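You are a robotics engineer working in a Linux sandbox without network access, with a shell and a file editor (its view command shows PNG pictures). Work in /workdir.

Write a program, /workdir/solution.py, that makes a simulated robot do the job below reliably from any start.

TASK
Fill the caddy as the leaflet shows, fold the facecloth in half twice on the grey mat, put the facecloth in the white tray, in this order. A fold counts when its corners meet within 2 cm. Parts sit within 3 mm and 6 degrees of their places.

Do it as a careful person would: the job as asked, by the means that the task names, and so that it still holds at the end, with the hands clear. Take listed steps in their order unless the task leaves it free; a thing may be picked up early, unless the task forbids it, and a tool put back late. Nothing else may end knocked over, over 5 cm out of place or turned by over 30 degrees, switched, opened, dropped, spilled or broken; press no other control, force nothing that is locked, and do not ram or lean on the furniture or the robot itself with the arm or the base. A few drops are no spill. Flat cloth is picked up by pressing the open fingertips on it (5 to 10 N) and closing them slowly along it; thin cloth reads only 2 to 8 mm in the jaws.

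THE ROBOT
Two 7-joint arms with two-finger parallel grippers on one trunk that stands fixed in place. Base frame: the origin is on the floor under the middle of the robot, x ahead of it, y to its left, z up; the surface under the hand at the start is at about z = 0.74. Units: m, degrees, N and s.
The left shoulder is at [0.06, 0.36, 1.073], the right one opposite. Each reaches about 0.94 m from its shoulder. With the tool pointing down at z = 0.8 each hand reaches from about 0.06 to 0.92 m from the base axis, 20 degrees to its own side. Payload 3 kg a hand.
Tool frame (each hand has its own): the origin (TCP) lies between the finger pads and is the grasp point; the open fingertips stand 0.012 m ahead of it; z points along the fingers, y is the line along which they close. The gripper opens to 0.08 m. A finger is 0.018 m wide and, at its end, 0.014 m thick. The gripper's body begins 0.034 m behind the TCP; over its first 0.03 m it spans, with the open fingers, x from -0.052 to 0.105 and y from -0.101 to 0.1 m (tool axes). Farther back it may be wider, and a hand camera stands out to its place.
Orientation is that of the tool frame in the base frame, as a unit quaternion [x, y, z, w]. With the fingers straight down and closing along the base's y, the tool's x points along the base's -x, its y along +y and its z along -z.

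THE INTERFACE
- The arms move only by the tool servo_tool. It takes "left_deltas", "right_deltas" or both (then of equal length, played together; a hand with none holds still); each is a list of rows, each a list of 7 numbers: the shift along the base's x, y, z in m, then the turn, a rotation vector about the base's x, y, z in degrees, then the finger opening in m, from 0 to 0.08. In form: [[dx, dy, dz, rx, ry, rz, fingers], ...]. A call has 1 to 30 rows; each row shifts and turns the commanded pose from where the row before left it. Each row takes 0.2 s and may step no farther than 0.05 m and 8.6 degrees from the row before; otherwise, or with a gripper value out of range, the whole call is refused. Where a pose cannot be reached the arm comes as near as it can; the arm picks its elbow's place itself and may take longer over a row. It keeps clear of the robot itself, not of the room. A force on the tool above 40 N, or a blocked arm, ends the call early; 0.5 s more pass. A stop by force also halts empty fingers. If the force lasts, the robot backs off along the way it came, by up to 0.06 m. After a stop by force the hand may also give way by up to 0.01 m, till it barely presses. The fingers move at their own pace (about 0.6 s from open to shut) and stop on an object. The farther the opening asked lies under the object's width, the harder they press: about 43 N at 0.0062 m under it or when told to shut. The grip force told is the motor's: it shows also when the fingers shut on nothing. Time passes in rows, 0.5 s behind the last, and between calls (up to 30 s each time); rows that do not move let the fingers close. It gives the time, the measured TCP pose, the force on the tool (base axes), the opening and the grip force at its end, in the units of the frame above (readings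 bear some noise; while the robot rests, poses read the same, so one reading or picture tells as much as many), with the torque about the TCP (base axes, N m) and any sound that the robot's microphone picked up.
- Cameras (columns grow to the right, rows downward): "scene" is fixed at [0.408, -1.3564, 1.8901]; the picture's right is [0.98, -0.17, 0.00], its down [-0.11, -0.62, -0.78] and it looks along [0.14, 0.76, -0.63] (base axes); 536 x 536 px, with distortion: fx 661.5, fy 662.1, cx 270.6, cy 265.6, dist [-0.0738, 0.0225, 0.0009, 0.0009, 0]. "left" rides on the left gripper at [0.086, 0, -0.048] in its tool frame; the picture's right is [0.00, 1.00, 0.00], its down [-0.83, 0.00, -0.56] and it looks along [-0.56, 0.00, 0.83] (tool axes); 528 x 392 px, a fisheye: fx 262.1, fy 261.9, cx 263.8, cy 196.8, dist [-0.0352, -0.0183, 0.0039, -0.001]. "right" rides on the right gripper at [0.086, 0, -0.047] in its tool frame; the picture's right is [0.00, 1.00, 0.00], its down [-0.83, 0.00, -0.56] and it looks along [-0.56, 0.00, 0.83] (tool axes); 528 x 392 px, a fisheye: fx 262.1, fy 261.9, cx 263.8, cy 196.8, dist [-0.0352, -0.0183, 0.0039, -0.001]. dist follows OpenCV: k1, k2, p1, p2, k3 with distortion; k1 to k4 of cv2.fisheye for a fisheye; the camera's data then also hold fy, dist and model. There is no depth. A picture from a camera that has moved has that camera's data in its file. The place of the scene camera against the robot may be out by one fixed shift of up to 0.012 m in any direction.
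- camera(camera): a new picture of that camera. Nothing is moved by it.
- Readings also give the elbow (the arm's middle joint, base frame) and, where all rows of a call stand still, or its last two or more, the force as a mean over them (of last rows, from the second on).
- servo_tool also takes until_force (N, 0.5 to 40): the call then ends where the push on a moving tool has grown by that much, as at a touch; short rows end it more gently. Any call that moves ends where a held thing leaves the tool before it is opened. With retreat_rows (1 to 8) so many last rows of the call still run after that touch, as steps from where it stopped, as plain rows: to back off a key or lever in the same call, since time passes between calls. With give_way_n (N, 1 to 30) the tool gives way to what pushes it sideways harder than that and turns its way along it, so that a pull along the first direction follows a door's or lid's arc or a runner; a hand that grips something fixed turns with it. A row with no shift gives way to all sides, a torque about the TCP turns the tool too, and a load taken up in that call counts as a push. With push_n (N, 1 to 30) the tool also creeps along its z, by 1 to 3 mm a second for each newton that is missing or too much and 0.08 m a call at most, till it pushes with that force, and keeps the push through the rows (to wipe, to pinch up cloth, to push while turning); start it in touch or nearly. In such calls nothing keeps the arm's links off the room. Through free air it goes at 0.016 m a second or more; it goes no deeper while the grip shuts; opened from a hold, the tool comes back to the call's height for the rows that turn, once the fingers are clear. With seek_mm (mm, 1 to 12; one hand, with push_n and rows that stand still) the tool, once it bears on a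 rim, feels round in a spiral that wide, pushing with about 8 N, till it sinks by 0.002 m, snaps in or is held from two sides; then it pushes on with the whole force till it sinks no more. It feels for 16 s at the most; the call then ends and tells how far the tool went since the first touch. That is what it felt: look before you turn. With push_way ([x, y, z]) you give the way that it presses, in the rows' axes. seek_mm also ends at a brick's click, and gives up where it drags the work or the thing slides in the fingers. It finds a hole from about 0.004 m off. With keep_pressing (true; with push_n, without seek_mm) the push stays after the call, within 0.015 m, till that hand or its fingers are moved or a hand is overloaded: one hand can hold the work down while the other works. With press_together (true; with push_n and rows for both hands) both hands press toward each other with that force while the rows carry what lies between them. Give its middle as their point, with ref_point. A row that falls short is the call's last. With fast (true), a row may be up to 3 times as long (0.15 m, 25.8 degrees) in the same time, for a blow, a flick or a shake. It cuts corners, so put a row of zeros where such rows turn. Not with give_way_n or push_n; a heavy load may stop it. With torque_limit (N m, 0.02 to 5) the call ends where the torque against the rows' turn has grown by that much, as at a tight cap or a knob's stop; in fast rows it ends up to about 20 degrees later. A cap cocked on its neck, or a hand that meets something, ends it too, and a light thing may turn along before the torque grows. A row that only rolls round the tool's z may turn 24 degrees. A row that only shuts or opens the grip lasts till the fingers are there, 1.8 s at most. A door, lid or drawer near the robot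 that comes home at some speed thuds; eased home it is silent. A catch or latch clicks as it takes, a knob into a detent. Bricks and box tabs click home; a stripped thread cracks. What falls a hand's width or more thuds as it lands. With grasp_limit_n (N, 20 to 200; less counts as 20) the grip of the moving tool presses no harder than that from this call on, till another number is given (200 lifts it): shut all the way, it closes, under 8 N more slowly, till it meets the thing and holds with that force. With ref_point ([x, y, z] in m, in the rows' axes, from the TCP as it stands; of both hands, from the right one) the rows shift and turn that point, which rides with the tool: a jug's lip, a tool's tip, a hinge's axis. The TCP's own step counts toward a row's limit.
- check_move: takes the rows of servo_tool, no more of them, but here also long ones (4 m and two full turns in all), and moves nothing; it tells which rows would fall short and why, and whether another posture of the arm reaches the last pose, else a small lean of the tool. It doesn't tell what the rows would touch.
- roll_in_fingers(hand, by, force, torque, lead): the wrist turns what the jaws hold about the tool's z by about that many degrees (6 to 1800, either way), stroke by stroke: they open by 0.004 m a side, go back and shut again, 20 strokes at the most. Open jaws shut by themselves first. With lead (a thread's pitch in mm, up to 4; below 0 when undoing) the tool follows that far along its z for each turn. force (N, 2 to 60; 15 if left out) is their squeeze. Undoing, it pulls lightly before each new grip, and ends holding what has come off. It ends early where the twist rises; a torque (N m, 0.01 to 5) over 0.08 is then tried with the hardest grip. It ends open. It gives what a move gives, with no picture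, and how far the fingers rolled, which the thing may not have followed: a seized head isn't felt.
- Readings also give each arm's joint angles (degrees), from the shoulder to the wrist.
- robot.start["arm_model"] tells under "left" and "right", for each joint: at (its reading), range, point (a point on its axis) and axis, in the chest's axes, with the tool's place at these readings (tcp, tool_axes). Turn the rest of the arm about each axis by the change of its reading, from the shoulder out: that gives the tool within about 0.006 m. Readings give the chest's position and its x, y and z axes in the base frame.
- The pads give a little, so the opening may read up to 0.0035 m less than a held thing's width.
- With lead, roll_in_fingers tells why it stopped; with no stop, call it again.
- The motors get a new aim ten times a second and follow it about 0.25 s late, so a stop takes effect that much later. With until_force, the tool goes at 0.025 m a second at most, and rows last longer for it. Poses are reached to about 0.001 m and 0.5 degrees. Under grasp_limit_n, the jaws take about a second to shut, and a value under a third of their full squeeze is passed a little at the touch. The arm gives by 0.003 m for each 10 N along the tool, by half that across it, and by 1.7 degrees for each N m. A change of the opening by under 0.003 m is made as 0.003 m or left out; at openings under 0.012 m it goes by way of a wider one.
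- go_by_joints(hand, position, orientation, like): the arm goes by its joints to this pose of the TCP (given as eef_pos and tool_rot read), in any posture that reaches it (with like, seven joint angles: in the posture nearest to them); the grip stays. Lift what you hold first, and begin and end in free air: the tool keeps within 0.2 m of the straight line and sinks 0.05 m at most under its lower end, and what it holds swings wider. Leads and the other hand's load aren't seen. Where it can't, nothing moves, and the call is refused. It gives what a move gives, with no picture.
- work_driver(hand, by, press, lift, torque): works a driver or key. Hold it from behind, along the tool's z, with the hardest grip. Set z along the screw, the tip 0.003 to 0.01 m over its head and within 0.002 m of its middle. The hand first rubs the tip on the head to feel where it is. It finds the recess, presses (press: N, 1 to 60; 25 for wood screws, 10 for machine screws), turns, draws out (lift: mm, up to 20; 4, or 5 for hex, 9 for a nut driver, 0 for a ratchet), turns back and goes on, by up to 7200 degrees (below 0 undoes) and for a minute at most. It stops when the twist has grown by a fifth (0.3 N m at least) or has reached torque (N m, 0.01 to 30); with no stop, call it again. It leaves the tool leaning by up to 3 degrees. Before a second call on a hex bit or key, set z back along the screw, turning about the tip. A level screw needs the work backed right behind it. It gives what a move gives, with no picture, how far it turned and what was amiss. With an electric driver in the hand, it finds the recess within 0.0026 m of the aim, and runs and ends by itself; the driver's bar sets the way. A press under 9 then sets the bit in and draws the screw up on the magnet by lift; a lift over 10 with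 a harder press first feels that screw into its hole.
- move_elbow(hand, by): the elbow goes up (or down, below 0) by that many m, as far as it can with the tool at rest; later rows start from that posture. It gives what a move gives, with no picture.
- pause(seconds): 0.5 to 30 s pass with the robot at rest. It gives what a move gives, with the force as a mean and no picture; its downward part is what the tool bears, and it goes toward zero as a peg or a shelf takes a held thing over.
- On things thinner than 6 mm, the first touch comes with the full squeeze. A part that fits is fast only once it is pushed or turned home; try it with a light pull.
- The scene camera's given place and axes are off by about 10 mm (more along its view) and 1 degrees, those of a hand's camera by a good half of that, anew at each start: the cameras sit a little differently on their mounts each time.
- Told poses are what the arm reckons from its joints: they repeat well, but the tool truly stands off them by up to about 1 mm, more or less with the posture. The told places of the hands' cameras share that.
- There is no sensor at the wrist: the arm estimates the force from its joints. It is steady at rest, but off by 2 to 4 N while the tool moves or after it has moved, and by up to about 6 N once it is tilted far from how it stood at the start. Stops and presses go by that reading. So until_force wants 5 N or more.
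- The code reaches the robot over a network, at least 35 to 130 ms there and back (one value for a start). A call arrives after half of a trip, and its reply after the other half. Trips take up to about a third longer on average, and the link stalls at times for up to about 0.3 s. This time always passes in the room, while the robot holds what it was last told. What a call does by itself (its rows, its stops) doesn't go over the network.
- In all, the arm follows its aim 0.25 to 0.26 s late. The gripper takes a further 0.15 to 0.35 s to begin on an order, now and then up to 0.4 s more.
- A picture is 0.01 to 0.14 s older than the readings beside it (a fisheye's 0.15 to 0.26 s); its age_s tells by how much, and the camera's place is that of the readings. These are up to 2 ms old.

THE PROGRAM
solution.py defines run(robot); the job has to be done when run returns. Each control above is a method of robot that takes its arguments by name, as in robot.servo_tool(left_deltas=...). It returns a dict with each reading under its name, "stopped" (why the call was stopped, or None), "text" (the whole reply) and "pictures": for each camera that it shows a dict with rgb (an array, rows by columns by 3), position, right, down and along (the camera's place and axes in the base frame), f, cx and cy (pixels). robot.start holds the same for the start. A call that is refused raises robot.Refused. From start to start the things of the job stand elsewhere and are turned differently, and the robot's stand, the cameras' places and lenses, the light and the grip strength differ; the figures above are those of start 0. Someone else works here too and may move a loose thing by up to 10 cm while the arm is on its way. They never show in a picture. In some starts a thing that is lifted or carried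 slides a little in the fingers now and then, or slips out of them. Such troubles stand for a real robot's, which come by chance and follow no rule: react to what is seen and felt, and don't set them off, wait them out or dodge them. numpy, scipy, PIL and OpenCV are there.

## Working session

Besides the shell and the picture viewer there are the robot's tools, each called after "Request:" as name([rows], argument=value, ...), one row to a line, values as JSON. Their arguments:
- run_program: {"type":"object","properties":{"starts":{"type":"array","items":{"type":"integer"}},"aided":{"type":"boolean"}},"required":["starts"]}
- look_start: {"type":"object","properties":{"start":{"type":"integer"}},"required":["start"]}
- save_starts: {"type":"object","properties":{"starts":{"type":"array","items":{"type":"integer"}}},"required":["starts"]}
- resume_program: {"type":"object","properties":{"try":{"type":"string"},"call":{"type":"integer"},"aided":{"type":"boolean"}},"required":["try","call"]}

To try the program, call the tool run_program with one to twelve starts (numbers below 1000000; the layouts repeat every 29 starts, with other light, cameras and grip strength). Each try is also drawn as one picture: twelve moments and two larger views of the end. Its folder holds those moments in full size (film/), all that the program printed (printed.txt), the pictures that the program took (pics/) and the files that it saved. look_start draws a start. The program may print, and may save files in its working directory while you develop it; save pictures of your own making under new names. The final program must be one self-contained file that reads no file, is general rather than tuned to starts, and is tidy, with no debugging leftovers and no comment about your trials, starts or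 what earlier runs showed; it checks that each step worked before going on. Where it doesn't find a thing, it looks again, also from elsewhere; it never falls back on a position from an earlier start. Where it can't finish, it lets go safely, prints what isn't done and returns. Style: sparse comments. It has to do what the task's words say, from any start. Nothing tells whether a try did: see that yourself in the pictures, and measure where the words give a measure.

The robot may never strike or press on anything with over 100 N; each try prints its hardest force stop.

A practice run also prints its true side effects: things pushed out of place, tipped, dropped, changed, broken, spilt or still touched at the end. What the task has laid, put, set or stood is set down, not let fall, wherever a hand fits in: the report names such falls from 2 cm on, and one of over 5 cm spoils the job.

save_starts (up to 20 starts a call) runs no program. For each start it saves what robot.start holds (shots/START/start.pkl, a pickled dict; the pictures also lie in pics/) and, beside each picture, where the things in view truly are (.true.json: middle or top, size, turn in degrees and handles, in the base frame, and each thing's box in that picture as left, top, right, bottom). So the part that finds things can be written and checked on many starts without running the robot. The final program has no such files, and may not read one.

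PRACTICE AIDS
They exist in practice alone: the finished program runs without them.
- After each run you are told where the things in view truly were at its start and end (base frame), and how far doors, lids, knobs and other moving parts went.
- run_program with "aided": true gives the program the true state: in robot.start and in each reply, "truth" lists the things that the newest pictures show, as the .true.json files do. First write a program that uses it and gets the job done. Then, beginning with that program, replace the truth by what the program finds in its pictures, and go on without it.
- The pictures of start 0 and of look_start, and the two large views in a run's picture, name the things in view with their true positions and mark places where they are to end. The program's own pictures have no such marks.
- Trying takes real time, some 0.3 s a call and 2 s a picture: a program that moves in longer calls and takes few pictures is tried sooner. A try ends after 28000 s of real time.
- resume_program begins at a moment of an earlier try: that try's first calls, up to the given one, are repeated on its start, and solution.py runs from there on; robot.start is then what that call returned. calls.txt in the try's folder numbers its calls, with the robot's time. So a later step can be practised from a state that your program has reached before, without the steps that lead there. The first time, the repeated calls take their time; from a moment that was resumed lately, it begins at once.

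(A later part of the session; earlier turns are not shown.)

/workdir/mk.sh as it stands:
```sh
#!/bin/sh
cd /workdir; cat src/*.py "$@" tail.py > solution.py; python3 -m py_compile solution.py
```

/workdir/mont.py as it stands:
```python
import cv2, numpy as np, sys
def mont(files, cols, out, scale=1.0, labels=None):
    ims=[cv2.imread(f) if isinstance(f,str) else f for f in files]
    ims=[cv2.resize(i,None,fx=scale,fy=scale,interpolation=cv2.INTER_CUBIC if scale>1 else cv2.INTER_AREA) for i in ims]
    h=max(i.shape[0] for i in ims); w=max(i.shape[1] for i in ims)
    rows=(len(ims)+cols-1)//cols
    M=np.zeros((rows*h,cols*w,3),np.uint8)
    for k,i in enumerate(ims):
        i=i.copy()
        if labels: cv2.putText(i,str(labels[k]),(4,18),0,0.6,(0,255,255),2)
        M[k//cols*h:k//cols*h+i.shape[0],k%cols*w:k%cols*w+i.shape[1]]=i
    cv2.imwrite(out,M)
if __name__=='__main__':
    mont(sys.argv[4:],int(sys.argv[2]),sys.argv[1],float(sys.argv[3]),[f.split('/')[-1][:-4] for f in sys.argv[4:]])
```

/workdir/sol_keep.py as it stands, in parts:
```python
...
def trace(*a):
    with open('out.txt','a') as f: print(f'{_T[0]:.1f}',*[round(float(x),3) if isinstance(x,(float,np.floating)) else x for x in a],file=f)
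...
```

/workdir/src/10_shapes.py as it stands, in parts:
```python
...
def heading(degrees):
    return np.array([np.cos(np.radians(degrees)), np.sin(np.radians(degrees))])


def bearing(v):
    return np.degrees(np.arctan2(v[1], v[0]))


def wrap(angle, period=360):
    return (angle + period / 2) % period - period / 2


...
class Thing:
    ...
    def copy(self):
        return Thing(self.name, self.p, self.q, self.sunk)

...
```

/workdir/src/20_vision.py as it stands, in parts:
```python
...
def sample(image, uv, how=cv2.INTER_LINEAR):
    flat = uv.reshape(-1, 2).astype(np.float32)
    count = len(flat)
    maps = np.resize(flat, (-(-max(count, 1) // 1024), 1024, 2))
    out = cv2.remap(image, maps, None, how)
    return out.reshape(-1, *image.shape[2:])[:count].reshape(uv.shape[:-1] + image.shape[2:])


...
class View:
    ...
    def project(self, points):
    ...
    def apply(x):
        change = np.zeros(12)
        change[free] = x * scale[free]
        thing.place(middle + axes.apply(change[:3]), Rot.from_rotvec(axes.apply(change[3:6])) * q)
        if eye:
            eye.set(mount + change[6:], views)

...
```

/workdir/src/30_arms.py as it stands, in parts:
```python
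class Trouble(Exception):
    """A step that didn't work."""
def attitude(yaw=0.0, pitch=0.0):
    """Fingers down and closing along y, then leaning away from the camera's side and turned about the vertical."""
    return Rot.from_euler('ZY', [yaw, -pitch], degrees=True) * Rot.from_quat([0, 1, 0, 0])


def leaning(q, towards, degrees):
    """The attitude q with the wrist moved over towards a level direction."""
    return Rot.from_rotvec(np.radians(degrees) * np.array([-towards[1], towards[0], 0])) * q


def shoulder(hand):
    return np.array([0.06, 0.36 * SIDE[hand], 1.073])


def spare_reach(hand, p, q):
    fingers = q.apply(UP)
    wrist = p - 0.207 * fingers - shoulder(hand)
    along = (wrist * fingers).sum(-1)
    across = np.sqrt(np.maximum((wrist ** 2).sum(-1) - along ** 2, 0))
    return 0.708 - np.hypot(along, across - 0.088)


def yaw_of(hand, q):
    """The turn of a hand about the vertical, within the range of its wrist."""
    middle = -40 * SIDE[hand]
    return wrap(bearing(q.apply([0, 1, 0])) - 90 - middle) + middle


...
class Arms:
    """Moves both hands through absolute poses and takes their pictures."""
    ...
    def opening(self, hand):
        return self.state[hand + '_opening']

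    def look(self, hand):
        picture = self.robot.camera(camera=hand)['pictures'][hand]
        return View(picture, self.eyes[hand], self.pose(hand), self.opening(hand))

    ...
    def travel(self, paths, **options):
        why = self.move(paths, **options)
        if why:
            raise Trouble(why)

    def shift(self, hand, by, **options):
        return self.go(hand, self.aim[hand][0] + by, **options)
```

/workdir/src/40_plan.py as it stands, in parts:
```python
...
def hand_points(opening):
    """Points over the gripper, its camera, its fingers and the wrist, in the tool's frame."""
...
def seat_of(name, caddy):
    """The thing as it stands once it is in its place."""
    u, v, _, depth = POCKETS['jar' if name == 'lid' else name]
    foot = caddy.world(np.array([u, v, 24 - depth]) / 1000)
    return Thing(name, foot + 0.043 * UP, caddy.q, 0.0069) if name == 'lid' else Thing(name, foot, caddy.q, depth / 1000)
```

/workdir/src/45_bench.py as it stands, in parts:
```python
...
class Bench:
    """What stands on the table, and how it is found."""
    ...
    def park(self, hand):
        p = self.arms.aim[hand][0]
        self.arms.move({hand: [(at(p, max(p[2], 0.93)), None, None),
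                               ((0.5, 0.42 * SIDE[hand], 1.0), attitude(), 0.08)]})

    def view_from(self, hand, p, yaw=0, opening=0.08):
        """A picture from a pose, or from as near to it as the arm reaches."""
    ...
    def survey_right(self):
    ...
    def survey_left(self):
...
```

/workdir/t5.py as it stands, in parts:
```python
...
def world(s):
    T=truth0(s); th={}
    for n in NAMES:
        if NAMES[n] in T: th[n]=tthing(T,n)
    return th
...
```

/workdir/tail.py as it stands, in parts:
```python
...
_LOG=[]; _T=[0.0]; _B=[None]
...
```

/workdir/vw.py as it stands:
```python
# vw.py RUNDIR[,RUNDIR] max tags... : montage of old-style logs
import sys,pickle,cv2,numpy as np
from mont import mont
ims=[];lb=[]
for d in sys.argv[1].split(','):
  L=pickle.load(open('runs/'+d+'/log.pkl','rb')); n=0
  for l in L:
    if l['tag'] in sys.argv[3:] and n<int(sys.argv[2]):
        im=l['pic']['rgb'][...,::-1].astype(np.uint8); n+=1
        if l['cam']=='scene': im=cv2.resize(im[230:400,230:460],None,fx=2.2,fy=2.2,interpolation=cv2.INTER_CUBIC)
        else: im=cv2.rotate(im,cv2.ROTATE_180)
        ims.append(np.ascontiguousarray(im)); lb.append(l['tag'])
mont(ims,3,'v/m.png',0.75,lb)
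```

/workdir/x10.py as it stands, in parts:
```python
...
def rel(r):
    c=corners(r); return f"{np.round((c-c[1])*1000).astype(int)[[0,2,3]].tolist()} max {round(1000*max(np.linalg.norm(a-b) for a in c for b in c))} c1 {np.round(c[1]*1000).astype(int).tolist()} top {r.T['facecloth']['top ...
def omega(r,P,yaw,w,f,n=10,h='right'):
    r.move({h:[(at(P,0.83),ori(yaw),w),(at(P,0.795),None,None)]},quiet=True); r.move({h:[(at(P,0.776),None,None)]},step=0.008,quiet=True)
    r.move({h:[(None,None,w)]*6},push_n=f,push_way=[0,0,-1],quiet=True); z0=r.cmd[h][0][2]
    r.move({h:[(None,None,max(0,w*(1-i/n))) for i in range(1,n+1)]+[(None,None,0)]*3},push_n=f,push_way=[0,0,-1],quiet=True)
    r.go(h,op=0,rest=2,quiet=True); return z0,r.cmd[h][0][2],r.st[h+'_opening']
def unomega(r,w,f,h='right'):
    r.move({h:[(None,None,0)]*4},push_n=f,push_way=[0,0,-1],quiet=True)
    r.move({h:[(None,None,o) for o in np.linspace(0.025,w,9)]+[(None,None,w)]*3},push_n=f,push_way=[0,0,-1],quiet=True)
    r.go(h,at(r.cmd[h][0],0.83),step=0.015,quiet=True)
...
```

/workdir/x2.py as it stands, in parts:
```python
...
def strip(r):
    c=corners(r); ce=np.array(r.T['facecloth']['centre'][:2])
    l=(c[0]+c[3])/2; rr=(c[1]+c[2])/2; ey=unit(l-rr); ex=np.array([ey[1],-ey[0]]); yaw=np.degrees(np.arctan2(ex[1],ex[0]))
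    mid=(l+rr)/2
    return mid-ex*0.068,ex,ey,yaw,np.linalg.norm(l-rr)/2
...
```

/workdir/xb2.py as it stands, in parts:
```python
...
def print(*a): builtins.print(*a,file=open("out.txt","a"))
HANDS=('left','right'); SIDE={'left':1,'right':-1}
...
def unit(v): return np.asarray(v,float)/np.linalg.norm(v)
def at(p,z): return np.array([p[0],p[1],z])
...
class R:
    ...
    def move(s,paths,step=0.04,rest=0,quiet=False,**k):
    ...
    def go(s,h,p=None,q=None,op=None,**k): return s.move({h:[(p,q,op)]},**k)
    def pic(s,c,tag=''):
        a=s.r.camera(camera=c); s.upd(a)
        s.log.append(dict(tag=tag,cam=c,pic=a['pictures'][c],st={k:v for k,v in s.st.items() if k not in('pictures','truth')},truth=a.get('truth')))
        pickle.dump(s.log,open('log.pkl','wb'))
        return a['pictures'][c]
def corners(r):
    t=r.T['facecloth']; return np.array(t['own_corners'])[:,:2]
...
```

View /workdir/v/m.png

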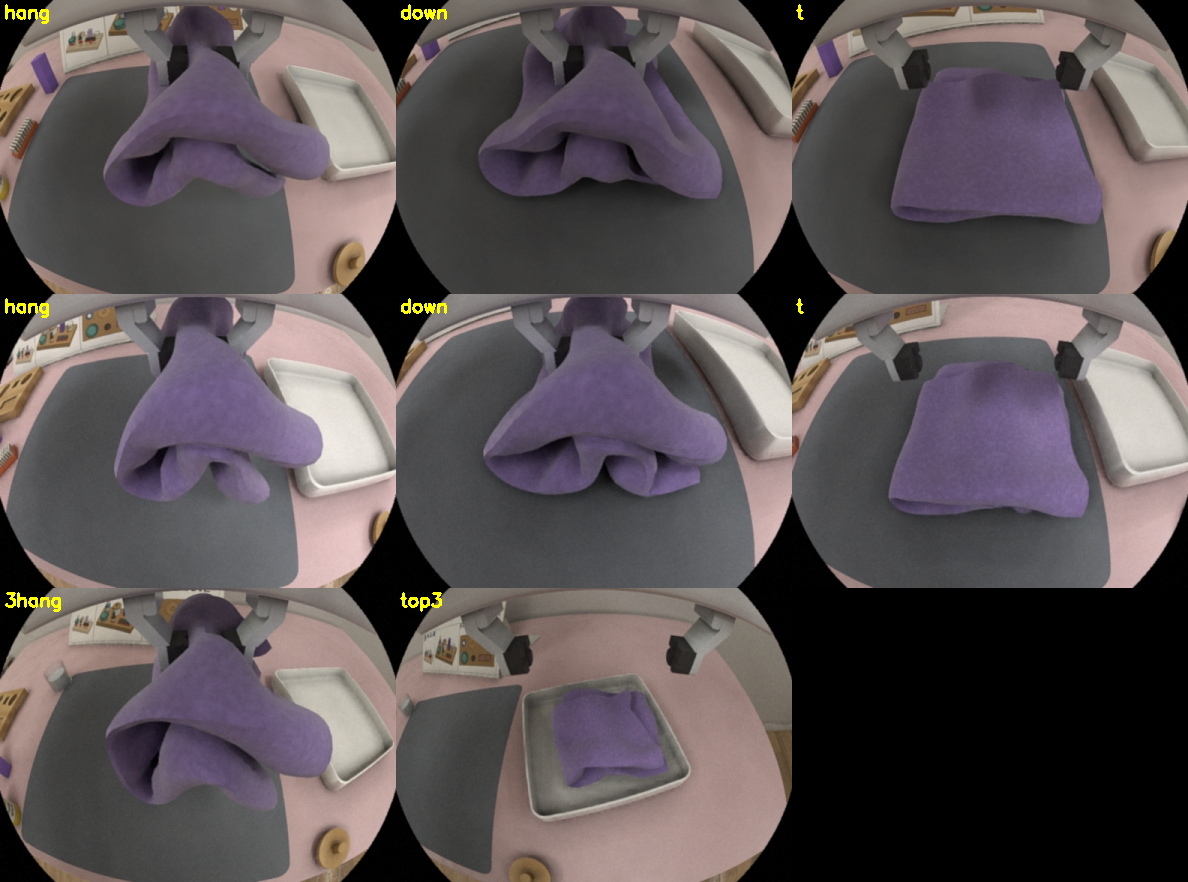

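```bash
cd /workdir; cat >> x10.py <<'EOF'
def cframe(r):
    return corners(r)[1].copy()
def trial3(r,w,f,px,py,yaw,d,L,extra=0.004,fr=10,k=1.1):
    c=corners(r); P=c[1]+[px,py]; h='right'; b=c-c[1]; d=unit(d)
    z0,z1,op=omega(r,P,yaw,w,f); ze=z1+0.010
    r.move({h:[(at(P-d*L*0.6,ze+L),None,None),(at(P-d*L*k,ze+L+0.04),None,None)]},step=0.012,rest=3,quiet=True); op2=r.st['right_opening']; r.pic(h,'hang')
    r.move({h:[(at(P-d*L*k,ze+L),None,None),(at(P,ze),None,None)]},step=0.01,rest=2,quiet=True); r.pic(h,'down'); a=rel(r).split(' max')[0]
    unomega(r,min(w+extra,0.08),fr); r.pic('right','t'); c2=corners(r)
    print('TRIAL',(w,f,px,py,yaw,np.round(d,1).tolist(),L),'op',op,op2,'down',a,'end',rel(r).split(' c1')[0],'delta',np.round((c2-c2[1]-b)*1000).astype(int)[[0,2,3]].tolist(),'moved',np.round((c2[1]-c[1])*1000))
    return max(np.linalg.norm(a-b) for a in c2 for b in c2)<0.032
EOF
cat > x5.py <<'EOF'

def run(robot):
    r=R(robot); r.pic('right','start'); print(rel(r))
    A=[(0.07,12,-0.022,0.056,0,(1,0),0.12)]*2+[(0.07,12,-0.056,0.025,-90,(0,-1),0.12)]*2
    if corners(r)[1][1]<-0.25: A=[(0.07,12,-0.064,0.066,0,(0,1),0.07)]*2+[(0.07,12,-0.11,0.066,0,(-1,0.5),0.12)]*2
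    for a in A:
        if not trial3(r,*a): break
EOF
cat xb2.py x2.py x7.py x8.py x10.py x5.py > solution.py; python3 -m py_compile solution.py
```

```text
(no output)
```

Request:
resume_program(try="030_start0", call=28, aided=true)

```text
start 0: the program ran to its end; ended at 143 s after 40 calls; force stops 0; side effects: none; picture: runs/059_start0/film.png
truly, at the start (base frame, m): manicure caddy middle [0.792, 0.342, 0.752], turned 83.0 degrees; hand mist bottle middle [0.736, 0.498, 0.783], turned 88.0 degrees; cotton pad jar middle [0.603, 0.276, 0.765], turned -163.0 degrees; buffer block middle [0.83, 0.144, 0.782], turned -1.0 degrees; hand balm tub middle [0.605, 0.152, 0.766], turned -49.0 degrees; finger bowl middle [0.561, 0.355, 0.757], turned -81.0 degrees; cuticle oil dropper middle [0.676, 0.507, 0.775], turned 61.0 degrees; scrubbing brush middle [0.7, 0.133, 0.752], turned 173.0 degrees; wooden jar lid middle [0.529, -0.31, 0.753], turned 125.0 degrees; facecloth middle [0.693, -0.086, 0.743], its own corners [[0.53, 0.054, 0.743], [0.563, -0.246, 0.743], [0.845, -0.221, 0.743], [0.813, 0.078, 0.744]], 100% lying open; grey mat top [0.695, -0.06, 0.74], turned -90.0 degrees; tray top [0.736, -0.393, 0.744], turned -90.0 degrees; white tray middle [0.736, -0.393, 0.755], turned -90.0 degrees
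truly, at the end (base frame, m): manicure caddy middle [0.792, 0.342, 0.752], turned 83.0 degrees; hand mist bottle middle [0.736, 0.498, 0.783], turned 88.0 degrees; cotton pad jar middle [0.603, 0.276, 0.765], turned -163.0 degrees; buffer block middle [0.83, 0.144, 0.782], turned -1.0 degrees; hand balm tub middle [0.605, 0.152, 0.766], turned -49.0 degrees; finger bowl middle [0.561, 0.355, 0.757], turned -81.0 degrees; cuticle oil dropper middle [0.676, 0.507, 0.775], turned 61.0 degrees; scrubbing brush middle [0.7, 0.133, 0.752], turned 173.0 degrees; wooden jar lid middle [0.529, -0.31, 0.753], turned 125.0 degrees; facecloth middle [0.669, -0.164, 0.754], its own corners [[0.722, -0.227, 0.761], [0.726, -0.204, 0.743], [0.743, -0.224, 0.743], [0.73, -0.241, 0.747]], 26% lying open; grey mat top [0.695, -0.06, 0.74], turned -90.0 degrees; tray top [0.736, -0.393, 0.744], turned -90.0 degrees; white tray middle [0.736, -0.393, 0.755], turned -90.0 degrees; manicure leaflet middle [1.023, -0.044, 0.873], turned -76.0 degrees
```

Request:
resume_program(try="030_start24", call=28, aided=true)

```text
start 24: the program ran to its end; ended at 174 s after 53 calls; force stops 0; side effects: none; picture: runs/060_start24/film.png
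truly, at the start (base frame, m): manicure caddy middle [0.789, 0.262, 0.752], turned -85.0 degrees; hand mist bottle middle [0.596, 0.359, 0.783], turned -112.0 degrees; cotton pad jar middle [0.663, 0.27, 0.765], turned -13.0 degrees; buffer block middle [0.675, 0.187, 0.782], turned -11.0 degrees; hand balm tub middle [0.564, 0.215, 0.766], turned -46.0 degrees; finger bowl middle [0.746, 0.45, 0.757], turned -36.0 degrees; cuticle oil dropper middle [0.542, 0.35, 0.775], turned -130.0 degrees; scrubbing brush middle [0.635, 0.107, 0.752], turned 130.0 degrees; wooden jar lid middle [0.54, -0.427, 0.753], turned -79.0 degrees; facecloth middle [0.716, -0.131, 0.743], its own corners [[0.558, 0.013, 0.743], [0.581, -0.287, 0.743], [0.864, -0.271, 0.743], [0.841, 0.029, 0.744]], 100% lying open; grey mat top [0.695, -0.11, 0.74], turned -90.0 degrees; tray top [0.709, -0.396, 0.744], turned -90.0 degrees; white tray middle [0.709, -0.396, 0.755], turned -90.0 degrees
truly, at the end (base frame, m): manicure caddy middle [0.789, 0.262, 0.752], turned -85.0 degrees; hand mist bottle middle [0.596, 0.359, 0.783], turned -112.0 degrees; cotton pad jar middle [0.663, 0.27, 0.765], turned -13.0 degrees; buffer block middle [0.675, 0.187, 0.782], turned -11.0 degrees; hand balm tub middle [0.564, 0.215, 0.766], turned -46.0 degrees; finger bowl middle [0.746, 0.45, 0.757], turned -36.0 degrees; cuticle oil dropper middle [0.542, 0.35, 0.775], turned -130.0 degrees; scrubbing brush middle [0.635, 0.107, 0.752], turned 130.0 degrees; wooden jar lid middle [0.54, -0.427, 0.753], turned -79.0 degrees; facecloth middle [0.662, -0.233, 0.757], its own corners [[0.73, -0.279, 0.764], [0.735, -0.279, 0.743], [0.739, -0.293, 0.748], [0.725, -0.297, 0.754]], 23% lying open; grey mat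 top [0.695, -0.11, 0.74], turned -90.0 degrees; tray top [0.71, -0.4, 0.744], turned -89.0 degrees; white tray middle [0.71, -0.4, 0.755], turned -89.0 degrees
```

```bash
cd /workdir; cat runs/059_*/out.txt runs/060_*/out.txt | cut -c1-240; python3 vw.py 059_start0,060_start24 3 hang down t
```

```text
[[-2, -3], [14, -4], [5, -19]] max 20 c1 [718, -222] top 0.79
TRIAL (0.07, 12, -0.022, 0.056, 0, [1.0, 0.0], 0.12) op 0.0166 0.0162 down [[4, -3], [19, 1], [13, -16]] end [[4, -3], [18, -3], [9, -19]] max 21 delta [[6, 0], [4, 1], [4, 0]] moved [-1.  0.]
TRIAL (0.07, 12, -0.022, 0.056, 0, [1.0, 0.0], 0.12) op 0.0169 0.0166 down [[1, -1], [17, 0], [11, -17]] end [[2, 0], [17, -1], [7, -18]] max 20 delta [[-2, 3], [-1, 2], [-2, 1]] moved [ 6. -2.]
TRIAL (0.07, 12, -0.056, 0.025, -90, [0.0, -1.0], 0.12) op 0.0148 0.0148 down [[-8, -22], [14, -19], [-1, -37]] end [[-4, -23], [17, -20], [4, -37]] max 37 delta [[-6, -23], [0, -19], [-3, -19]] moved [ 3. 20.]
[[-1, 5], [11, -4], [2, -14]] max 19 c1 [723, -269] top 0.779
TRIAL (0.07, 12, -0.064, 0.066, 0, [0.0, 1.0], 0.07) op 0.0153 0.0148 down [[-6, 7], [8, -4], [-4, -13]] end [[-5, 6], [8, -5], [-3, -14]] max 20 delta [[-4, 1], [-3, -1], [-5, 0]] moved [ 6. -7.]
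TRIAL (0.07, 12, -0.064, 0.066, 0, [0.0, 1.0], 0.07) op 0.0229 0.0221 down [[-27, -4], [10, -2], [-2, -13]] end [[-9, 14], [9, -2], [-3, -11]] max 26 delta [[-4, 8], [1, 3], [0, 3]] moved [ 3. -7.]
TRIAL (0.07, 12, -0.11, 0.066, 0, [-0.9, 0.4], 0.12) op 0.0226 0.0218 down [[-6, 7], [6, -5], [-10, -14]] end [[-7, 5], [5, -4], [-8, -13]] max 18 delta [[2, -9], [-4, -2], [-5, -2]] moved [5. 0.]
TRIAL (0.07, 12, -0.11, 0.066, 0, [-0.9, 0.4], 0.12) op 0.0211 0.0205 down [[-5, -1], [3, -14], [-14, -22]] end [[-5, 0], [4, -14], [-10, -18]] max 21 delta [[2, -5], [-1, -10], [-2, -5]] moved [-2.  4.]
```

```bash
cd /workdir; cat t5.py | head -30; cat tab.py | head -30
```

```text
from dev import *
def world(s):
    T=truth0(s); th={}
    for n in NAMES:
        if NAMES[n] in T: th[n]=tthing(T,n)
    return th
if __name__=='__main__':
  for s in range(29):
    th=world(s); b=Bench(None); b.things.update(th); b.caddy,b.mat=th['caddy'],th['mat']; b.found=set(th)
    o=f'{s:2d} caddy {b.caddy.p[:2]} {b.caddy.yaw:.0f}'
    for n in ORDER:
        if n not in th: o+=' no '+n; continue
        t=th[n]
        if n=='lid' and spare_reach('left',t.p+0.03*UP,attitude())<0: t.p=np.array([b.mat.p[0]-0.05,np.clip(0,b.mat.p[1]-.06,b.mat.p[1]+.07),TABLE+PLY])
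        g=seat_of(n,b.caddy); grip,take,put,_=plan_transfer('left',t,[g],b.others(n),b.back_edge())
        sp=spare_reach('left',put.p,put.q); sp2=spare_reach('left',put.p+0.035*UP,put.q); lean=np.degrees(np.arccos(-put.q.apply(UP)[2]))
        if sp<0.004 or min(take.room,put.room)<0.005 or lean>12: o+=f' | {n} spare {sp*1000:.0f} lean {lean:.0f} room {take.room*1000:.0f},{put.room*1000:.0f}'
        t.take_pose(g)
    print(o)
import json,glob,pickle,numpy as np
def truth(i):
    T={}
    for c in ['scene','left','right']:
        for t in json.load(open(f'shots/{i}/pics/000_{c}.true.json'))['things']:
            T.setdefault(t['name'],t)
    return T
if __name__=='__main__':
  for i in range(31):
    T=truth(i)
    d=pickle.load(open(f'shots/{i}/start.pkl','rb'))
    print(i,'L',d['left_eef_pos'],'R',d['right_eef_pos'])
    s=''
    for n,t in T.items():
        p=t.get('centre',t.get('top'))
        s+=f" {n.split()[-1][:5]}({p[0]:.2f},{p[1]:.2f},{t.get('yaw',0):.0f})"
    print(s)
  import collections
  S=collections.defaultdict(set)
  for i in range(31):
    for n,t in truth(i).items():
        S[n].add(str((t.get('size'),t.get('foot_top_z'))))
  for n in S: print(n,S[n])
```

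```bash
cd /workdir; cat > t14.py <<'EOF'
from t5 import *
def room(p,q,op,things): return gap(q.apply(hand_points(op))+p,things).min()*1000
Y=np.array([0,1.])
for s in range(29):
    th=world(s); T=truth0(s); m=th['mat'].p; cad=th['caddy']
    things=[cad,th['tray']]+[seat_of(n,cad) for n in ORDER]
    c=np.array(T['facecloth']['own_corners'])[:,:2]
    if c[0][1]<c[1][1] or c[0][0]>c[3][0]: print('order',s,c)
    ex=unit(c[3]+c[2]-c[0]-c[1]); ey=np.array([-ex[1],ex[0]]); yaw=bearing(ex)
    rl=room(at((c[0]+c[3])/2-ey*0.018,0.755),attitude(yaw+90),0.055,things); rr=room(at((c[1]+c[2])/2+ey*0.018,0.755),attitude(yaw-90),0.055,things)
    o=f'{s:2d} mat {m[:2]} pinch {rl:.0f} {rr:.0f} sp {spare_reach("left",at((c[0]+c[3])/2,.755),attitude())*1000:.0f} tray {th["tray"].p[:2]-m[:2]} yaw {wrap(th["tray"].yaw,90):.0f} d {np.linalg.norm(th["tray"].p[:2]-shoulder("right")[:2]):.3f} |'
    for xo,yo in ((-0.09,-0.02),(-0.15,-0.02),(-0.15,0),(-0.15,0.015)):
        sc=room([m[0]+xo+0.1,m[1]+yo+0.14,0.757],leaning(attitude(),Y,7),0.042,things)
        la=room([m[0]+xo+0.1,m[1]+yo-0.15+0.018,0.772],leaning(attitude(),-Y,20),0.035,things)
        ca=room([m[0]+xo+0.11,m[1]+yo-0.15+0.056,0.765],attitude(),0.07,things)
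        o+=f' {sc:.0f},{la:.0f},{ca:.0f} |'
    print(o)
EOF
python3 t14.py
```

```text
 0 mat [ 0.69 -0.06] pinch 137 39 sp 107 tray [ 0.04 -0.33] yaw 0 d 0.677 | 67,-1,38 | 82,-1,38 | 67,2,54 | 57,17,67 |
 1 mat [ 0.69 -0.06] pinch 75 26 sp 46 tray [ 0.01 -0.31] yaw 0 d 0.644 | 17,-1,29 | 51,-1,29 | 50,-1,38 | 51,-1,49 |
 2 mat [ 0.69 -0.01] pinch 133 49 sp 103 tray [ 0.03 -0.33] yaw 2 d 0.660 | 80,-1,39 | 108,-1,40 | 90,4,56 | 77,19,69 |
 3 mat [ 0.69 -0.11] pinch 32 71 sp 45 tray [ 0.13 -0.33] yaw 11 d 0.766 | 6,-1,44 | 34,47,61 | 35,49,75 | 36,56,87 |
 4 mat [ 0.74 -0.06] pinch 68 64 sp 70 tray [ 0.15 -0.32] yaw 30 d 0.832 | 17,15,56 | 68,55,83 | 62,66,100 | 54,77,112 |
 5 mat [0.69 0.04] pinch 32 88 sp 86 tray [ 0.08 -0.36] yaw 22 d 0.711 | 35,17,61 | 93,40,82 | 82,58,99 | 75,72,113 |
 6 mat [ 0.69 -0.06] pinch 36 23 sp 55 tray [ 0.07 -0.3 ] yaw -2 d 0.703 | 34,-1,29 | 82,5,29 | 74,6,30 | 71,7,38 |
 7 mat [ 0.69 -0.16] pinch 75 28 sp 16 tray [ 0.15 -0.33] yaw -16 d 0.790 | 15,36,48 | 54,92,100 | 54,99,105 | 55,103,109 |
 8 mat [0.74 0.04] pinch 33 52 sp 118 tray [ 0.08 -0.33] yaw -17 d 0.766 | 28,-1,29 | 82,31,45 | 73,37,51 | 69,41,59 |
 9 mat [ 0.69 -0.06] pinch 105 23 sp 50 tray [ 0.04 -0.3 ] yaw 16 d 0.679 | 54,-1,29 | 100,-1,30 | 93,-1,40 | 90,3,51 |
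10 mat [ 0.69 -0.06] pinch 30 44 sp 47 tray [ 0.07 -0.35] yaw -7 d 0.703 | 12,-1,41 | 49,12,40 | 43,14,56 | 42,24,69 |
11 mat [0.69 0.04] pinch 34 56 sp 99 tray [ 0.12 -0.33] yaw -34 d 0.754 | 15,20,46 | 63,70,90 | 61,81,101 | 55,89,109 |
12 mat [ 0.69 -0.06] pinch 48 73 sp 91 tray [ 0.09 -0.36] yaw 6 d 0.725 | 15,19,67 | 55,27,73 | 50,46,92 | 41,60,106 |
13 mat [ 0.69 -0.06] pinch 89 4 sp 71 tray [ 0.02 -0.29] yaw -10 d 0.652 | 32,-1,24 | 90,-4,14 | 82,-1,29 | 74,-1,30 |
14 mat [ 0.69 -0.16] pinch 81 39 sp 53 tray [ 0.14 -0.34] yaw -6 d 0.784 | 25,21,38 | 81,80,81 | 82,82,88 | 73,84,96 |
15 mat [ 0.69 -0.06] pinch 73 65 sp 86 tray [ 0.1  -0.36] yaw -13 d 0.737 | 31,-1,41 | 57,54,64 | 50,59,76 | 50,63,86 |
16 mat [ 0.69 -0.06] pinch 24 44 sp 97 tray [ 0.09 -0.32] yaw 18 d 0.728 | -10,-1,39 | 25,7,53 | 24,25,69 | 17,39,83 |
17 mat [ 0.74 -0.01] pinch 74 23 sp 38 tray [ 0.11 -0.3 ] yaw -5 d 0.799 | 16,-1,26 | 59,46,53 | 58,53,55 | 57,54,58 |
18 mat [ 0.69 -0.16] pinch 34 25 sp 28 tray [ 0.03 -0.3 ] yaw -7 d 0.677 | 15,-1,29 | 60,-1,24 | 52,-1,29 | 45,-1,34 |
19 mat [ 0.69 -0.16] pinch 30 46 sp 26 tray [ 0.1  -0.31] yaw -12 d 0.741 | 15,-1,29 | 61,42,50 | 55,46,54 | 47,49,58 |
20 mat [0.74 0.04] pinch 55 59 sp 51 tray [ 0.04 -0.35] yaw -3 d 0.729 | 15,-1,49 | 62,-1,47 | 62,14,64 | 57,29,78 |
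21 mat [ 0.69 -0.01] pinch 34 40 sp 117 tray [ 0.05 -0.29] yaw 1 d 0.684 | 15,-3,19 | 56,-2,20 | 57,-1,29 | 57,-1,32 |
22 mat [ 0.69 -0.06] pinch 72 57 sp 129 tray [ 0.14 -0.32] yaw -37 d 0.772 | 17,26,53 | 56,74,96 | 55,86,108 | 56,95,117 |
23 mat [0.69 0.04] pinch 76 24 sp 101 tray [ 0.11 -0.33] yaw -28 d 0.752 | 16,13,38 | 54,66,83 | 54,75,92 | 55,82,98 |
24 mat [ 0.69 -0.11] pinch 89 23 sp 63 tray [ 0.01 -0.29] yaw 0 d 0.650 | 29,-3,19 | 71,-3,19 | 67,-1,29 | 66,-1,32 |
25 mat [ 0.69 -0.11] pinch 157 49 sp 100 tray [ 0.04 -0.32] yaw 13 d 0.675 | 104,-1,30 | 113,-1,36 | 94,1,50 | 80,15,63 |
26 mat [ 0.69 -0.01] pinch 21 98 sp 113 tray [ 0.12 -0.35] yaw 19 d 0.757 | 16,27,71 | 64,50,89 | 55,66,107 | 53,80,121 |
27 mat [0.69 0.04] pinch 32 28 sp 139 tray [ 0.12 -0.29] yaw 1 d 0.764 | 8,-1,23 | 45,45,54 | 46,56,54 | 37,56,57 |
28 mat [ 0.69 -0.06] pinch 111 83 sp 87 tray [ 0.09 -0.35] yaw 25 d 0.730 | 74,16,59 | 96,41,82 | 82,59,99 | 73,73,112 |
```

```bash
cd /workdir; cat > src/55_outline.py <<'EOF'


class Patch:
    """The outline of the cloth from above: its corners near left, near right, far right and far left."""

    def __init__(self, corners):
        self.corners = np.array(corners, float)
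        near_left, near_right, far_right, far_left = self.corners
        self.middle = self.corners.mean(0)
        self.ends = {'left': (near_left + far_left) / 2, 'right': (near_right + far_right) / 2}
        ahead, across = (far_left + far_right - near_left - near_right) / 2, self.ends['left'] - self.ends['right']
        self.size = np.linalg.norm([ahead, across], axis=1)
        self.yaw = bearing(ahead + across[::-1] * [1, -1])
        self.ahead, self.left = heading(self.yaw), heading(self.yaw + 90)

    def measures(self, size, tolerance):
        sides = np.linalg.norm(self.corners - np.roll(self.corners, 1, axis=0), axis=1)
        return bool((abs(sides - np.tile(size, 2)) < tolerance).all())


def cloth_seen(view, points, z):
    """For points on a level: how surely a view shows cloth there, and whether it shows them at all."""
    uv = view.project(np.concatenate([points, np.full(points.shape[:-1] + (1,), z)], -1))
    return sample(view.share['cloth'] + view.share['violet'], uv), sample(view.clear, uv, cv2.INTER_NEAREST) > 0


def rough_patch(views, centre, z):
    """The box round the largest stretch of cloth near a point, or None."""
    steps = np.arange(-0.32, 0.32, 0.004)
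    points = np.stack(np.meshgrid(steps, steps), -1) + centre[:2]
    shares, seen = np.array([cloth_seen(view, points, z) for view in views]).swapaxes(0, 1)
    mask = ((shares * seen).sum(0) > 0.5 * seen.sum(0)).astype(np.uint8)
    count, labels, stats, _ = cv2.connectedComponentsWithStats(cv2.morphologyEx(mask, cv2.MORPH_OPEN, np.ones((5, 5))))
    if count < 2 or stats[1:, -1].max() < 500:
        return None
    middle, size, turn = cv2.minAreaRect(points[labels == 1 + stats[1:, -1].argmax()].astype(np.float32))
    corners = cv2.boxPoints((middle, size, turn))
    return Patch(corners[np.argsort((bearing((corners - middle).T) - 90) % 360)])


def traced_patch(patch, views, z, reach=0.02):
    """Move each side of an outline onto the cloth's edge; None if the edges aren't near."""
    steps, lines = np.arange(-reach, reach, 0.0005), []
    for a, b in zip(patch.corners, np.roll(patch.corners, -1, axis=0)):
        outward, base = unit(b - a)[::-1] * [1, -1], np.linspace(a, b, 44)[3:-3]
        edge, sought = [], 0
        for view in views:
            share, seen = cloth_seen(view, base[:, None] + outward * steps[:, None], z)
            inside, seen = share > 0.5, seen.all(1)
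            found = seen & inside[:, :4].all(1) & ~inside[:, -4:].any(1)
            edge.append((base + outward * (inside.sum(1, keepdims=True) * 0.0005 - reach))[found])
            sought += seen.sum()
        edge = np.vstack(edge)
        if len(edge) < max(12, sought / 2):
            return None
        dx, dy, x, y = cv2.fitLine((edge * 1000).astype(np.float32), cv2.DIST_HUBER, 0, 0.01, 0.001).ravel()
        lines.append([dy, -dx, (dx * y - dy * x) / 1000])
    crossings = np.cross(np.roll(lines, 1, axis=0), lines)
    return Patch(crossings[:, :2] / crossings[:, 2:])
EOF
cat > src/60_cloth.py <<'EOF'


# The size of the cloth's outline and the height of its edges, by the number of folds.
CLOTH = {0: ((0.286, 0.304), 0.743), 1: ((0.148, 0.306), 0.747), 2: ((0.152, 0.16), 0.752)}
AHEAD, LEFT = heading(0), heading(90)
PRESS = {'push_way': [0, 0, -1]}
V = dict(bite=0.036, short=0.018, ddx=0.001, dx=0.035, tl=15, zend=0.774, grip=(0.0, -0.006), drag=(0, 1), L=0.07, f=12, w=0.07)


class Folder:
    """Folds the facecloth and lays it in the tray."""

    def __init__(self, bench):
        self.bench, self.arms = bench, bench.arms

    def outline(self, folds, centre):
        """Look down on the cloth, from more sides if need be."""
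        z, height, views = CLOTH[folds][1], 0.93 if folds else 1.0, []
        for yaw in (0, 60, -60):
            back = 0.3 * (height - 0.78) if folds == 0 else 0.01
            views.append(self.bench.view_from('right', at(centre[:2] - heading(yaw) * back, height), yaw))
            patch = rough_patch(views, centre, z)
            patch = patch and traced_patch(patch, views, z)
            if patch:
                trace('outline', folds, patch.corners * 1000 // 0.1 / 10, patch.size * 1000, patch.yaw)
                return patch
        raise Trouble('the facecloth was not found')

    def pinch(self, places, width, force):
        """Press the open fingertips on the cloth and gather it between them."""
        arms = self.arms
        arms.travel({hand: [(p, None, width)] for hand, p in places.items()}, step=0.01)
        arms.move({hand: [(None, None, width)] * 6 for hand in places}, push_n=force, **PRESS)
        closing = [(None, None, opening) for opening in np.linspace(width, 0, 11)[1:]]
        arms.move(dict.fromkeys(places, closing), rest=3, push_n=force, **PRESS)
        arms.move(dict.fromkeys(places, [(None, None, 0)]), rest=2)

    def holds(self, hands, least):
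        trace('holds', [self.arms.opening(hand) for hand in hands])
        return all(self.arms.opening(hand) > least for hand in hands)

    def first_fold(self, patch):
        """Lift the cloth by the middles of its sides, so that it hangs in two, and lay it down toward the robot."""
        arms, mat = self.arms, self.bench.mat

        def grips(patch):
            return {hand: patch.ends[hand] - SIDE[hand] * 0.0195 * patch.left + bias * patch.ahead
                    for hand, bias in zip(HANDS, (0.003, 0.006))}

        turns = {hand: attitude(patch.yaw + 90 * SIDE[hand]) for hand in HANDS}
        arms.travel({'right': [(at(grips(patch)['right'] - 0.06 * patch.left, 0.93), turns['right'], 0.055)]})
        arms.travel({hand: [(at(p + 0.04 * SIDE[hand] * patch.left, 0.9), turns[hand], 0.055), (at(p, 0.88), None, None),
                            (at(p, 0.82), None, None)] for hand, p in grips(patch).items()}, rest=2, grasp_limit_n=200)
        near = traced_patch(patch, [arms.look(hand) for hand in HANDS], CLOTH[0][1])
        if not near or abs(near.yaw - patch.yaw) > 3:
            raise Trouble('the facecloth has moved')
        trace('near', near.corners * 1000 // 0.1 / 10, near.size * 1000, near.yaw)
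        places = grips(near)
        arms.travel({hand: [(at(p, 0.786), None, None)] for hand, p in places.items()})
        self.pinch({hand: at(p, 0.766) for hand, p in places.items()}, 0.055, 9)
        arms.move({hand: [(at(p - SIDE[hand] * 0.003 * patch.left, 0.9), None, None)] for hand, p in places.items()},
                  step=0.012)
        self.holds(HANDS, 0.003)
        half = np.linalg.norm(places['left'] - places['right']) / 2 - 0.003

        def laying(hand, share):
            q = leaning(attitude(90 * SIDE[hand]), -AHEAD, 15 * min(1, (1 - share) * 1.265))
            return at(mat.p[:2] + (0.137 * share - 0.15, 0.01 + SIDE[hand] * half), 0.772 + 0.1195 * share), q, None

        arms.travel({hand: [(laying(hand, 1)[0], attitude(90 * SIDE[hand]), None)] for hand in HANDS}, step=0.015, rest=3)
        arms.travel({hand: [(laying(hand, share)[0], leaning(attitude(90 * SIDE[hand]), -AHEAD, 15 * np.clip((0.79 - share) / 0.79, 0, 1)), None)
                            for share in np.linspace(1, 0, 9)[1:]] for hand in HANDS}, step=0.012, rest=2)
        arms.move(dict.fromkeys(HANDS, [(None, None, 0.035)]), rest=2)
        arms.move({hand: [(arms.aim[hand][0] + (-0.02, 0, 0.06), None, None)] for hand in HANDS}, step=0.015)
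        self.bench.park('left')

    def second_fold(self, patch):
        """Pin the left end with one finger, push its edge up with the other, and turn it over onto the right end."""
        arms, left, bite = self.arms, patch.left, V['bite']
        edge, other = (patch.ends[hand] + V['dx'] * patch.ahead for hand in HANDS)

        def scooping(opening, rise=0.0):
            half = max(opening, 0.008) / 2
            return at(edge + left * (half + 0.0015 - bite), 0.75 + 0.122 * half + rise)

        openings = np.r_[np.arange(bite + 0.006, 0.011, -0.004), 0]
        q = leaning(attitude(patch.yaw), left, 7)
        arms.travel({'right': [(scooping(openings[0], 0.13), q, openings[0]), (scooping(openings[0], 0.024), None, None)]})
        arms.go('right', scooping(openings[0]), step=0.006, rest=2)
        arms.move({'right': [(scooping(now), None, then) for now, then in zip(openings, np.r_[openings[1:], 0])]}, rest=3)
        arms.go('right', opening=0)
        start, end = scooping(0)[:2], other + V['short'] * left + V['ddx'] * patch.ahead
        arc = [(at(start + (end - start) * (1 - np.cos(angle)) / 2, 0.758 + (V['zend'] - 0.758) * angle / np.pi + 0.1 * np.sin(angle)),
                leaning(attitude(patch.yaw), left, 7 - (7 + V['tl']) * np.clip((angle - 0.17) / 2.27, 0, 1)), None)
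               for angle in np.radians([5, 15, 30, 45, 60, 75, 90, 105, 120, 135, 150, 162, 172, 180])]
        arms.move({'right': arc[:3]}, step=0.02, rest=1)
        self.holds(['right'], 0.003)
        arms.move({'right': arc[3:]}, step=0.02, rest=2)
        arms.go('right', opening=0.035, rest=3)
        arms.shift('right', at(-0.03 * left, 0.04), step=0.012)

    def into_tray(self, patch):
        arms, bench = self.arms, self.bench
        tray, frame = bench.tray, np.array([patch.ahead, patch.left])
        grip, drag, length, width = np.array(V['grip']), unit(V['drag']), V['L'], V['w']
        place = patch.middle + grip @ frame
        arms.travel({'right': [(at(place, 0.83), attitude(patch.yaw), width), (at(place, 0.795), None, None)]})
        self.pinch({'right': at(place, 0.776)}, width, V['f'])
        z = arms.aim['right'][0][2] + 0.01
        trail = -drag @ frame * length
        arms.move({'right': [(at(place + 0.6 * trail, z + length), None, None),
                             (at(place + trail, z + length + 0.08), None, None)]}, step=0.012, rest=1)
        self.holds(['right'], 0.01)

        def reaching(p, yaw):
            towards = unit((shoulder('right') - p)[:2])
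            turns = [leaning(attitude(yaw), towards, lean) for lean in range(0, 46, 3)]
            return next((q for q in turns if spare_reach('right', p, q) > 0.004), turns[-1])

        def laying(yaw):
            frame = np.array([heading(yaw), heading(yaw + 90)])
            end = at(tray.p[:2] + grip @ frame, z + 0.004)
            points = [end + at(-drag @ frame * length * 1.1, length) * share for share in (1, 0.75, 0.5, 0.25, 0)]
            return [(p, reaching(p, yaw), None) for p in [points[0] + 0.05 * UP, *points]]

        def awkward(way):
            return sum(abs(q.apply([0, 1, 0])[2]) * 3 + abs(q.apply([1, 0, 0])[2]) for _, q, _ in way[-2:]) + 1e-3 * abs(yaw_of('right', way[-1][1]))

        way = min((laying(wrap(tray.yaw, 90) + turn) for turn in (0, 90, -90)), key=awkward)
        trace('way', [(yaw_of('right', q), np.degrees(np.arccos(-q.apply(UP)[2]))) for _, q, _ in way[::5]])
        arms.travel({'right': way[:1]}, step=0.02, rest=2)
        arms.travel({'right': way[1:]}, step=0.01, rest=2)
        arms.move({'right': [(None, None, 0)] * 4}, push_n=10, **PRESS)
        arms.move({'right': [(None, None, opening) for opening in np.linspace(0.025, width + 0.004, 9)]}, rest=3, push_n=10, **PRESS)
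        arms.shift('right', 0.07 * UP, step=0.015)
EOF
cat > xc.py <<'EOF'


def truth_cloth(tag):
    t=[t for t in _LOG[-1]['truth'] if t['name']=='facecloth'][0]; c=np.array(t['own_corners'])[:,:2]
    ex=unit(c[3]+c[2]-c[0]-c[1]) if tag=='flat' else None
    trace('##',tag,np.round(c*1000).astype(int).tolist(),'rel',np.round((c-c[1])*1000).astype(int)[[0,2,3]].tolist(),'max',round(1000*max(np.linalg.norm(a-b) for a in c for b in c)),'top',t['top_z'],t['lies_open'])
VARS=[dict(grip=(0,-0.006),drag=(0,1),L=0.07),dict(grip=(0.042,-0.018),drag=(1,0),L=0.12),dict(grip=(-0.04,-0.004),drag=(-1,0.6),L=0.12)]
def run(robot):
    bench=Bench(Arms(robot)); bench.survey_right(); f=Folder(bench)
    k=int(sum(robot.start['right_eef_pos'])*1e4)%len(VARS); V.update(VARS[k]); trace('VAR',k,V)
    bench.park('right'); bench.survey_left(); bench.park('left')
    p=f.outline(0,bench.mat.p); truth_cloth('flat'); f.first_fold(p)
    p=f.outline(1,bench.mat.p+(-0.08,0.01,0)); truth_cloth('one'); f.second_fold(p)
    p=f.outline(2,bench.mat.p+(-0.08,-0.07,0)); truth_cloth('two'); f.into_tray(p)
    p=f.outline(2,bench.tray.p); truth_cloth('tray')
EOF
cat > t15.py <<'EOF'
from t5 import *
def room(p,q,op,things): return gap(q.apply(hand_points(op))+p,things).min()*1000
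Y=np.array([0,1.])
for s in range(29):
    th=world(s); T=truth0(s); m=th['mat'].p
    things=[t for n,t in th.items() if n not in('mat','tray')]
    c=np.array(T['facecloth']['own_corners'])[:,:2]
    ex=unit(c[3]+c[2]-c[0]-c[1]); ey=np.array([-ex[1],ex[0]]); yaw=bearing(ex)
    R=[room(at((c[0]+c[3])/2-ey*0.018,0.755),attitude(yaw+90),0.055,things),room(at((c[1]+c[2])/2+ey*0.018,0.755),attitude(yaw-90),0.055,things)]
    R+=[room([m[0]-0.15,m[1]+0.01+k*0.13,0.772],leaning(attitude(90*k),-heading(0),15),0.035,things) for k in (1,-1)]
    R+=[room([m[0]-0.04,m[1]+0.15,0.757],leaning(attitude(),Y,7),0.042,things),room([m[0]-0.04,m[1]-0.122,0.772],leaning(attitude(),-Y,15),0.035,things)]
    if min(R)>-8: print(s,np.round(R))
EOF
python3 t15.py; ./mk.sh xc.py
```

```text
0 [37. 80. 44. 73.  1. 84.]
2 [ 12. 143.  49. 138.  -2.  95.]
3 [ 32. 129.  36. 109.  -6.  57.]
4 [ 41. 129.  50. 176.  -6.  98.]
13 [52. 82. 38. 89. 20. 74.]
15 [  2. 104.  63. 115.  -1.  39.]
16 [ 30. 154.  41. 173.  17. 110.]
19 [25. 71. 50. 87.  2. 18.]
21 [ 13. 138.  53. 103.  -8.  70.]
23 [ 49. 177.   8. 201.  -7. 134.]
24 [ 48. 139.  73. 130.  -3. 105.]
25 [35. 69. 20. 67. -4. 73.]
28 [ 2. 72. 51. 59. -3. 60.]
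```

```bash
cd /workdir; sed -i "s/0.137 \* share - 0.15, 0.01 + SIDE/0.137 * share - 0.15, V['sy'] + SIDE/; s/^V = dict(/V = dict(sy=0.01, /" src/60_cloth.py; sed -i "s/V.update(VARS\[k\]);/V.update(VARS[k],sy=-0.015);/" xc.py; ./mk.sh xc.py; cat > sc.py <<'EOF'
import glob,sys,re
for r in sys.argv[1:]:
  for d in sorted(glob.glob(f'runs/{int(r):03d}_*'),key=lambda d:int(d.split('start')[1])):
    o=d.split('/')[1]
    for l in open(d+'/out.txt'):
        w=l.split()
        if len(w)<2: continue
        if w[1]=='VAR': o+=' V'+w[2]
        if w[1]=='holds': o+=' op'+''.join(w[2:])
        if w[1]=='##' and w[2]!='flat':
            m=eval(l.split('rel')[1].split('max')[0]); 
            o+=f' | L{m[2][0]-m[0][0]},{m[2][1]-m[0][1]} R{m[1][0]},{m[1][1]}' if w[2]=='one' else f' | {w[2]} '+str(m).replace(' ','')+' MAX '+l.split('max')[1].split()[0]
        if w[1]=='TROUBLE' or 'Error' in l or 'Trouble:' in l or 'Refused' in l: o+=' !!'+l.strip()[:80]
    print(o)
EOF
```

```text
(no output)
```

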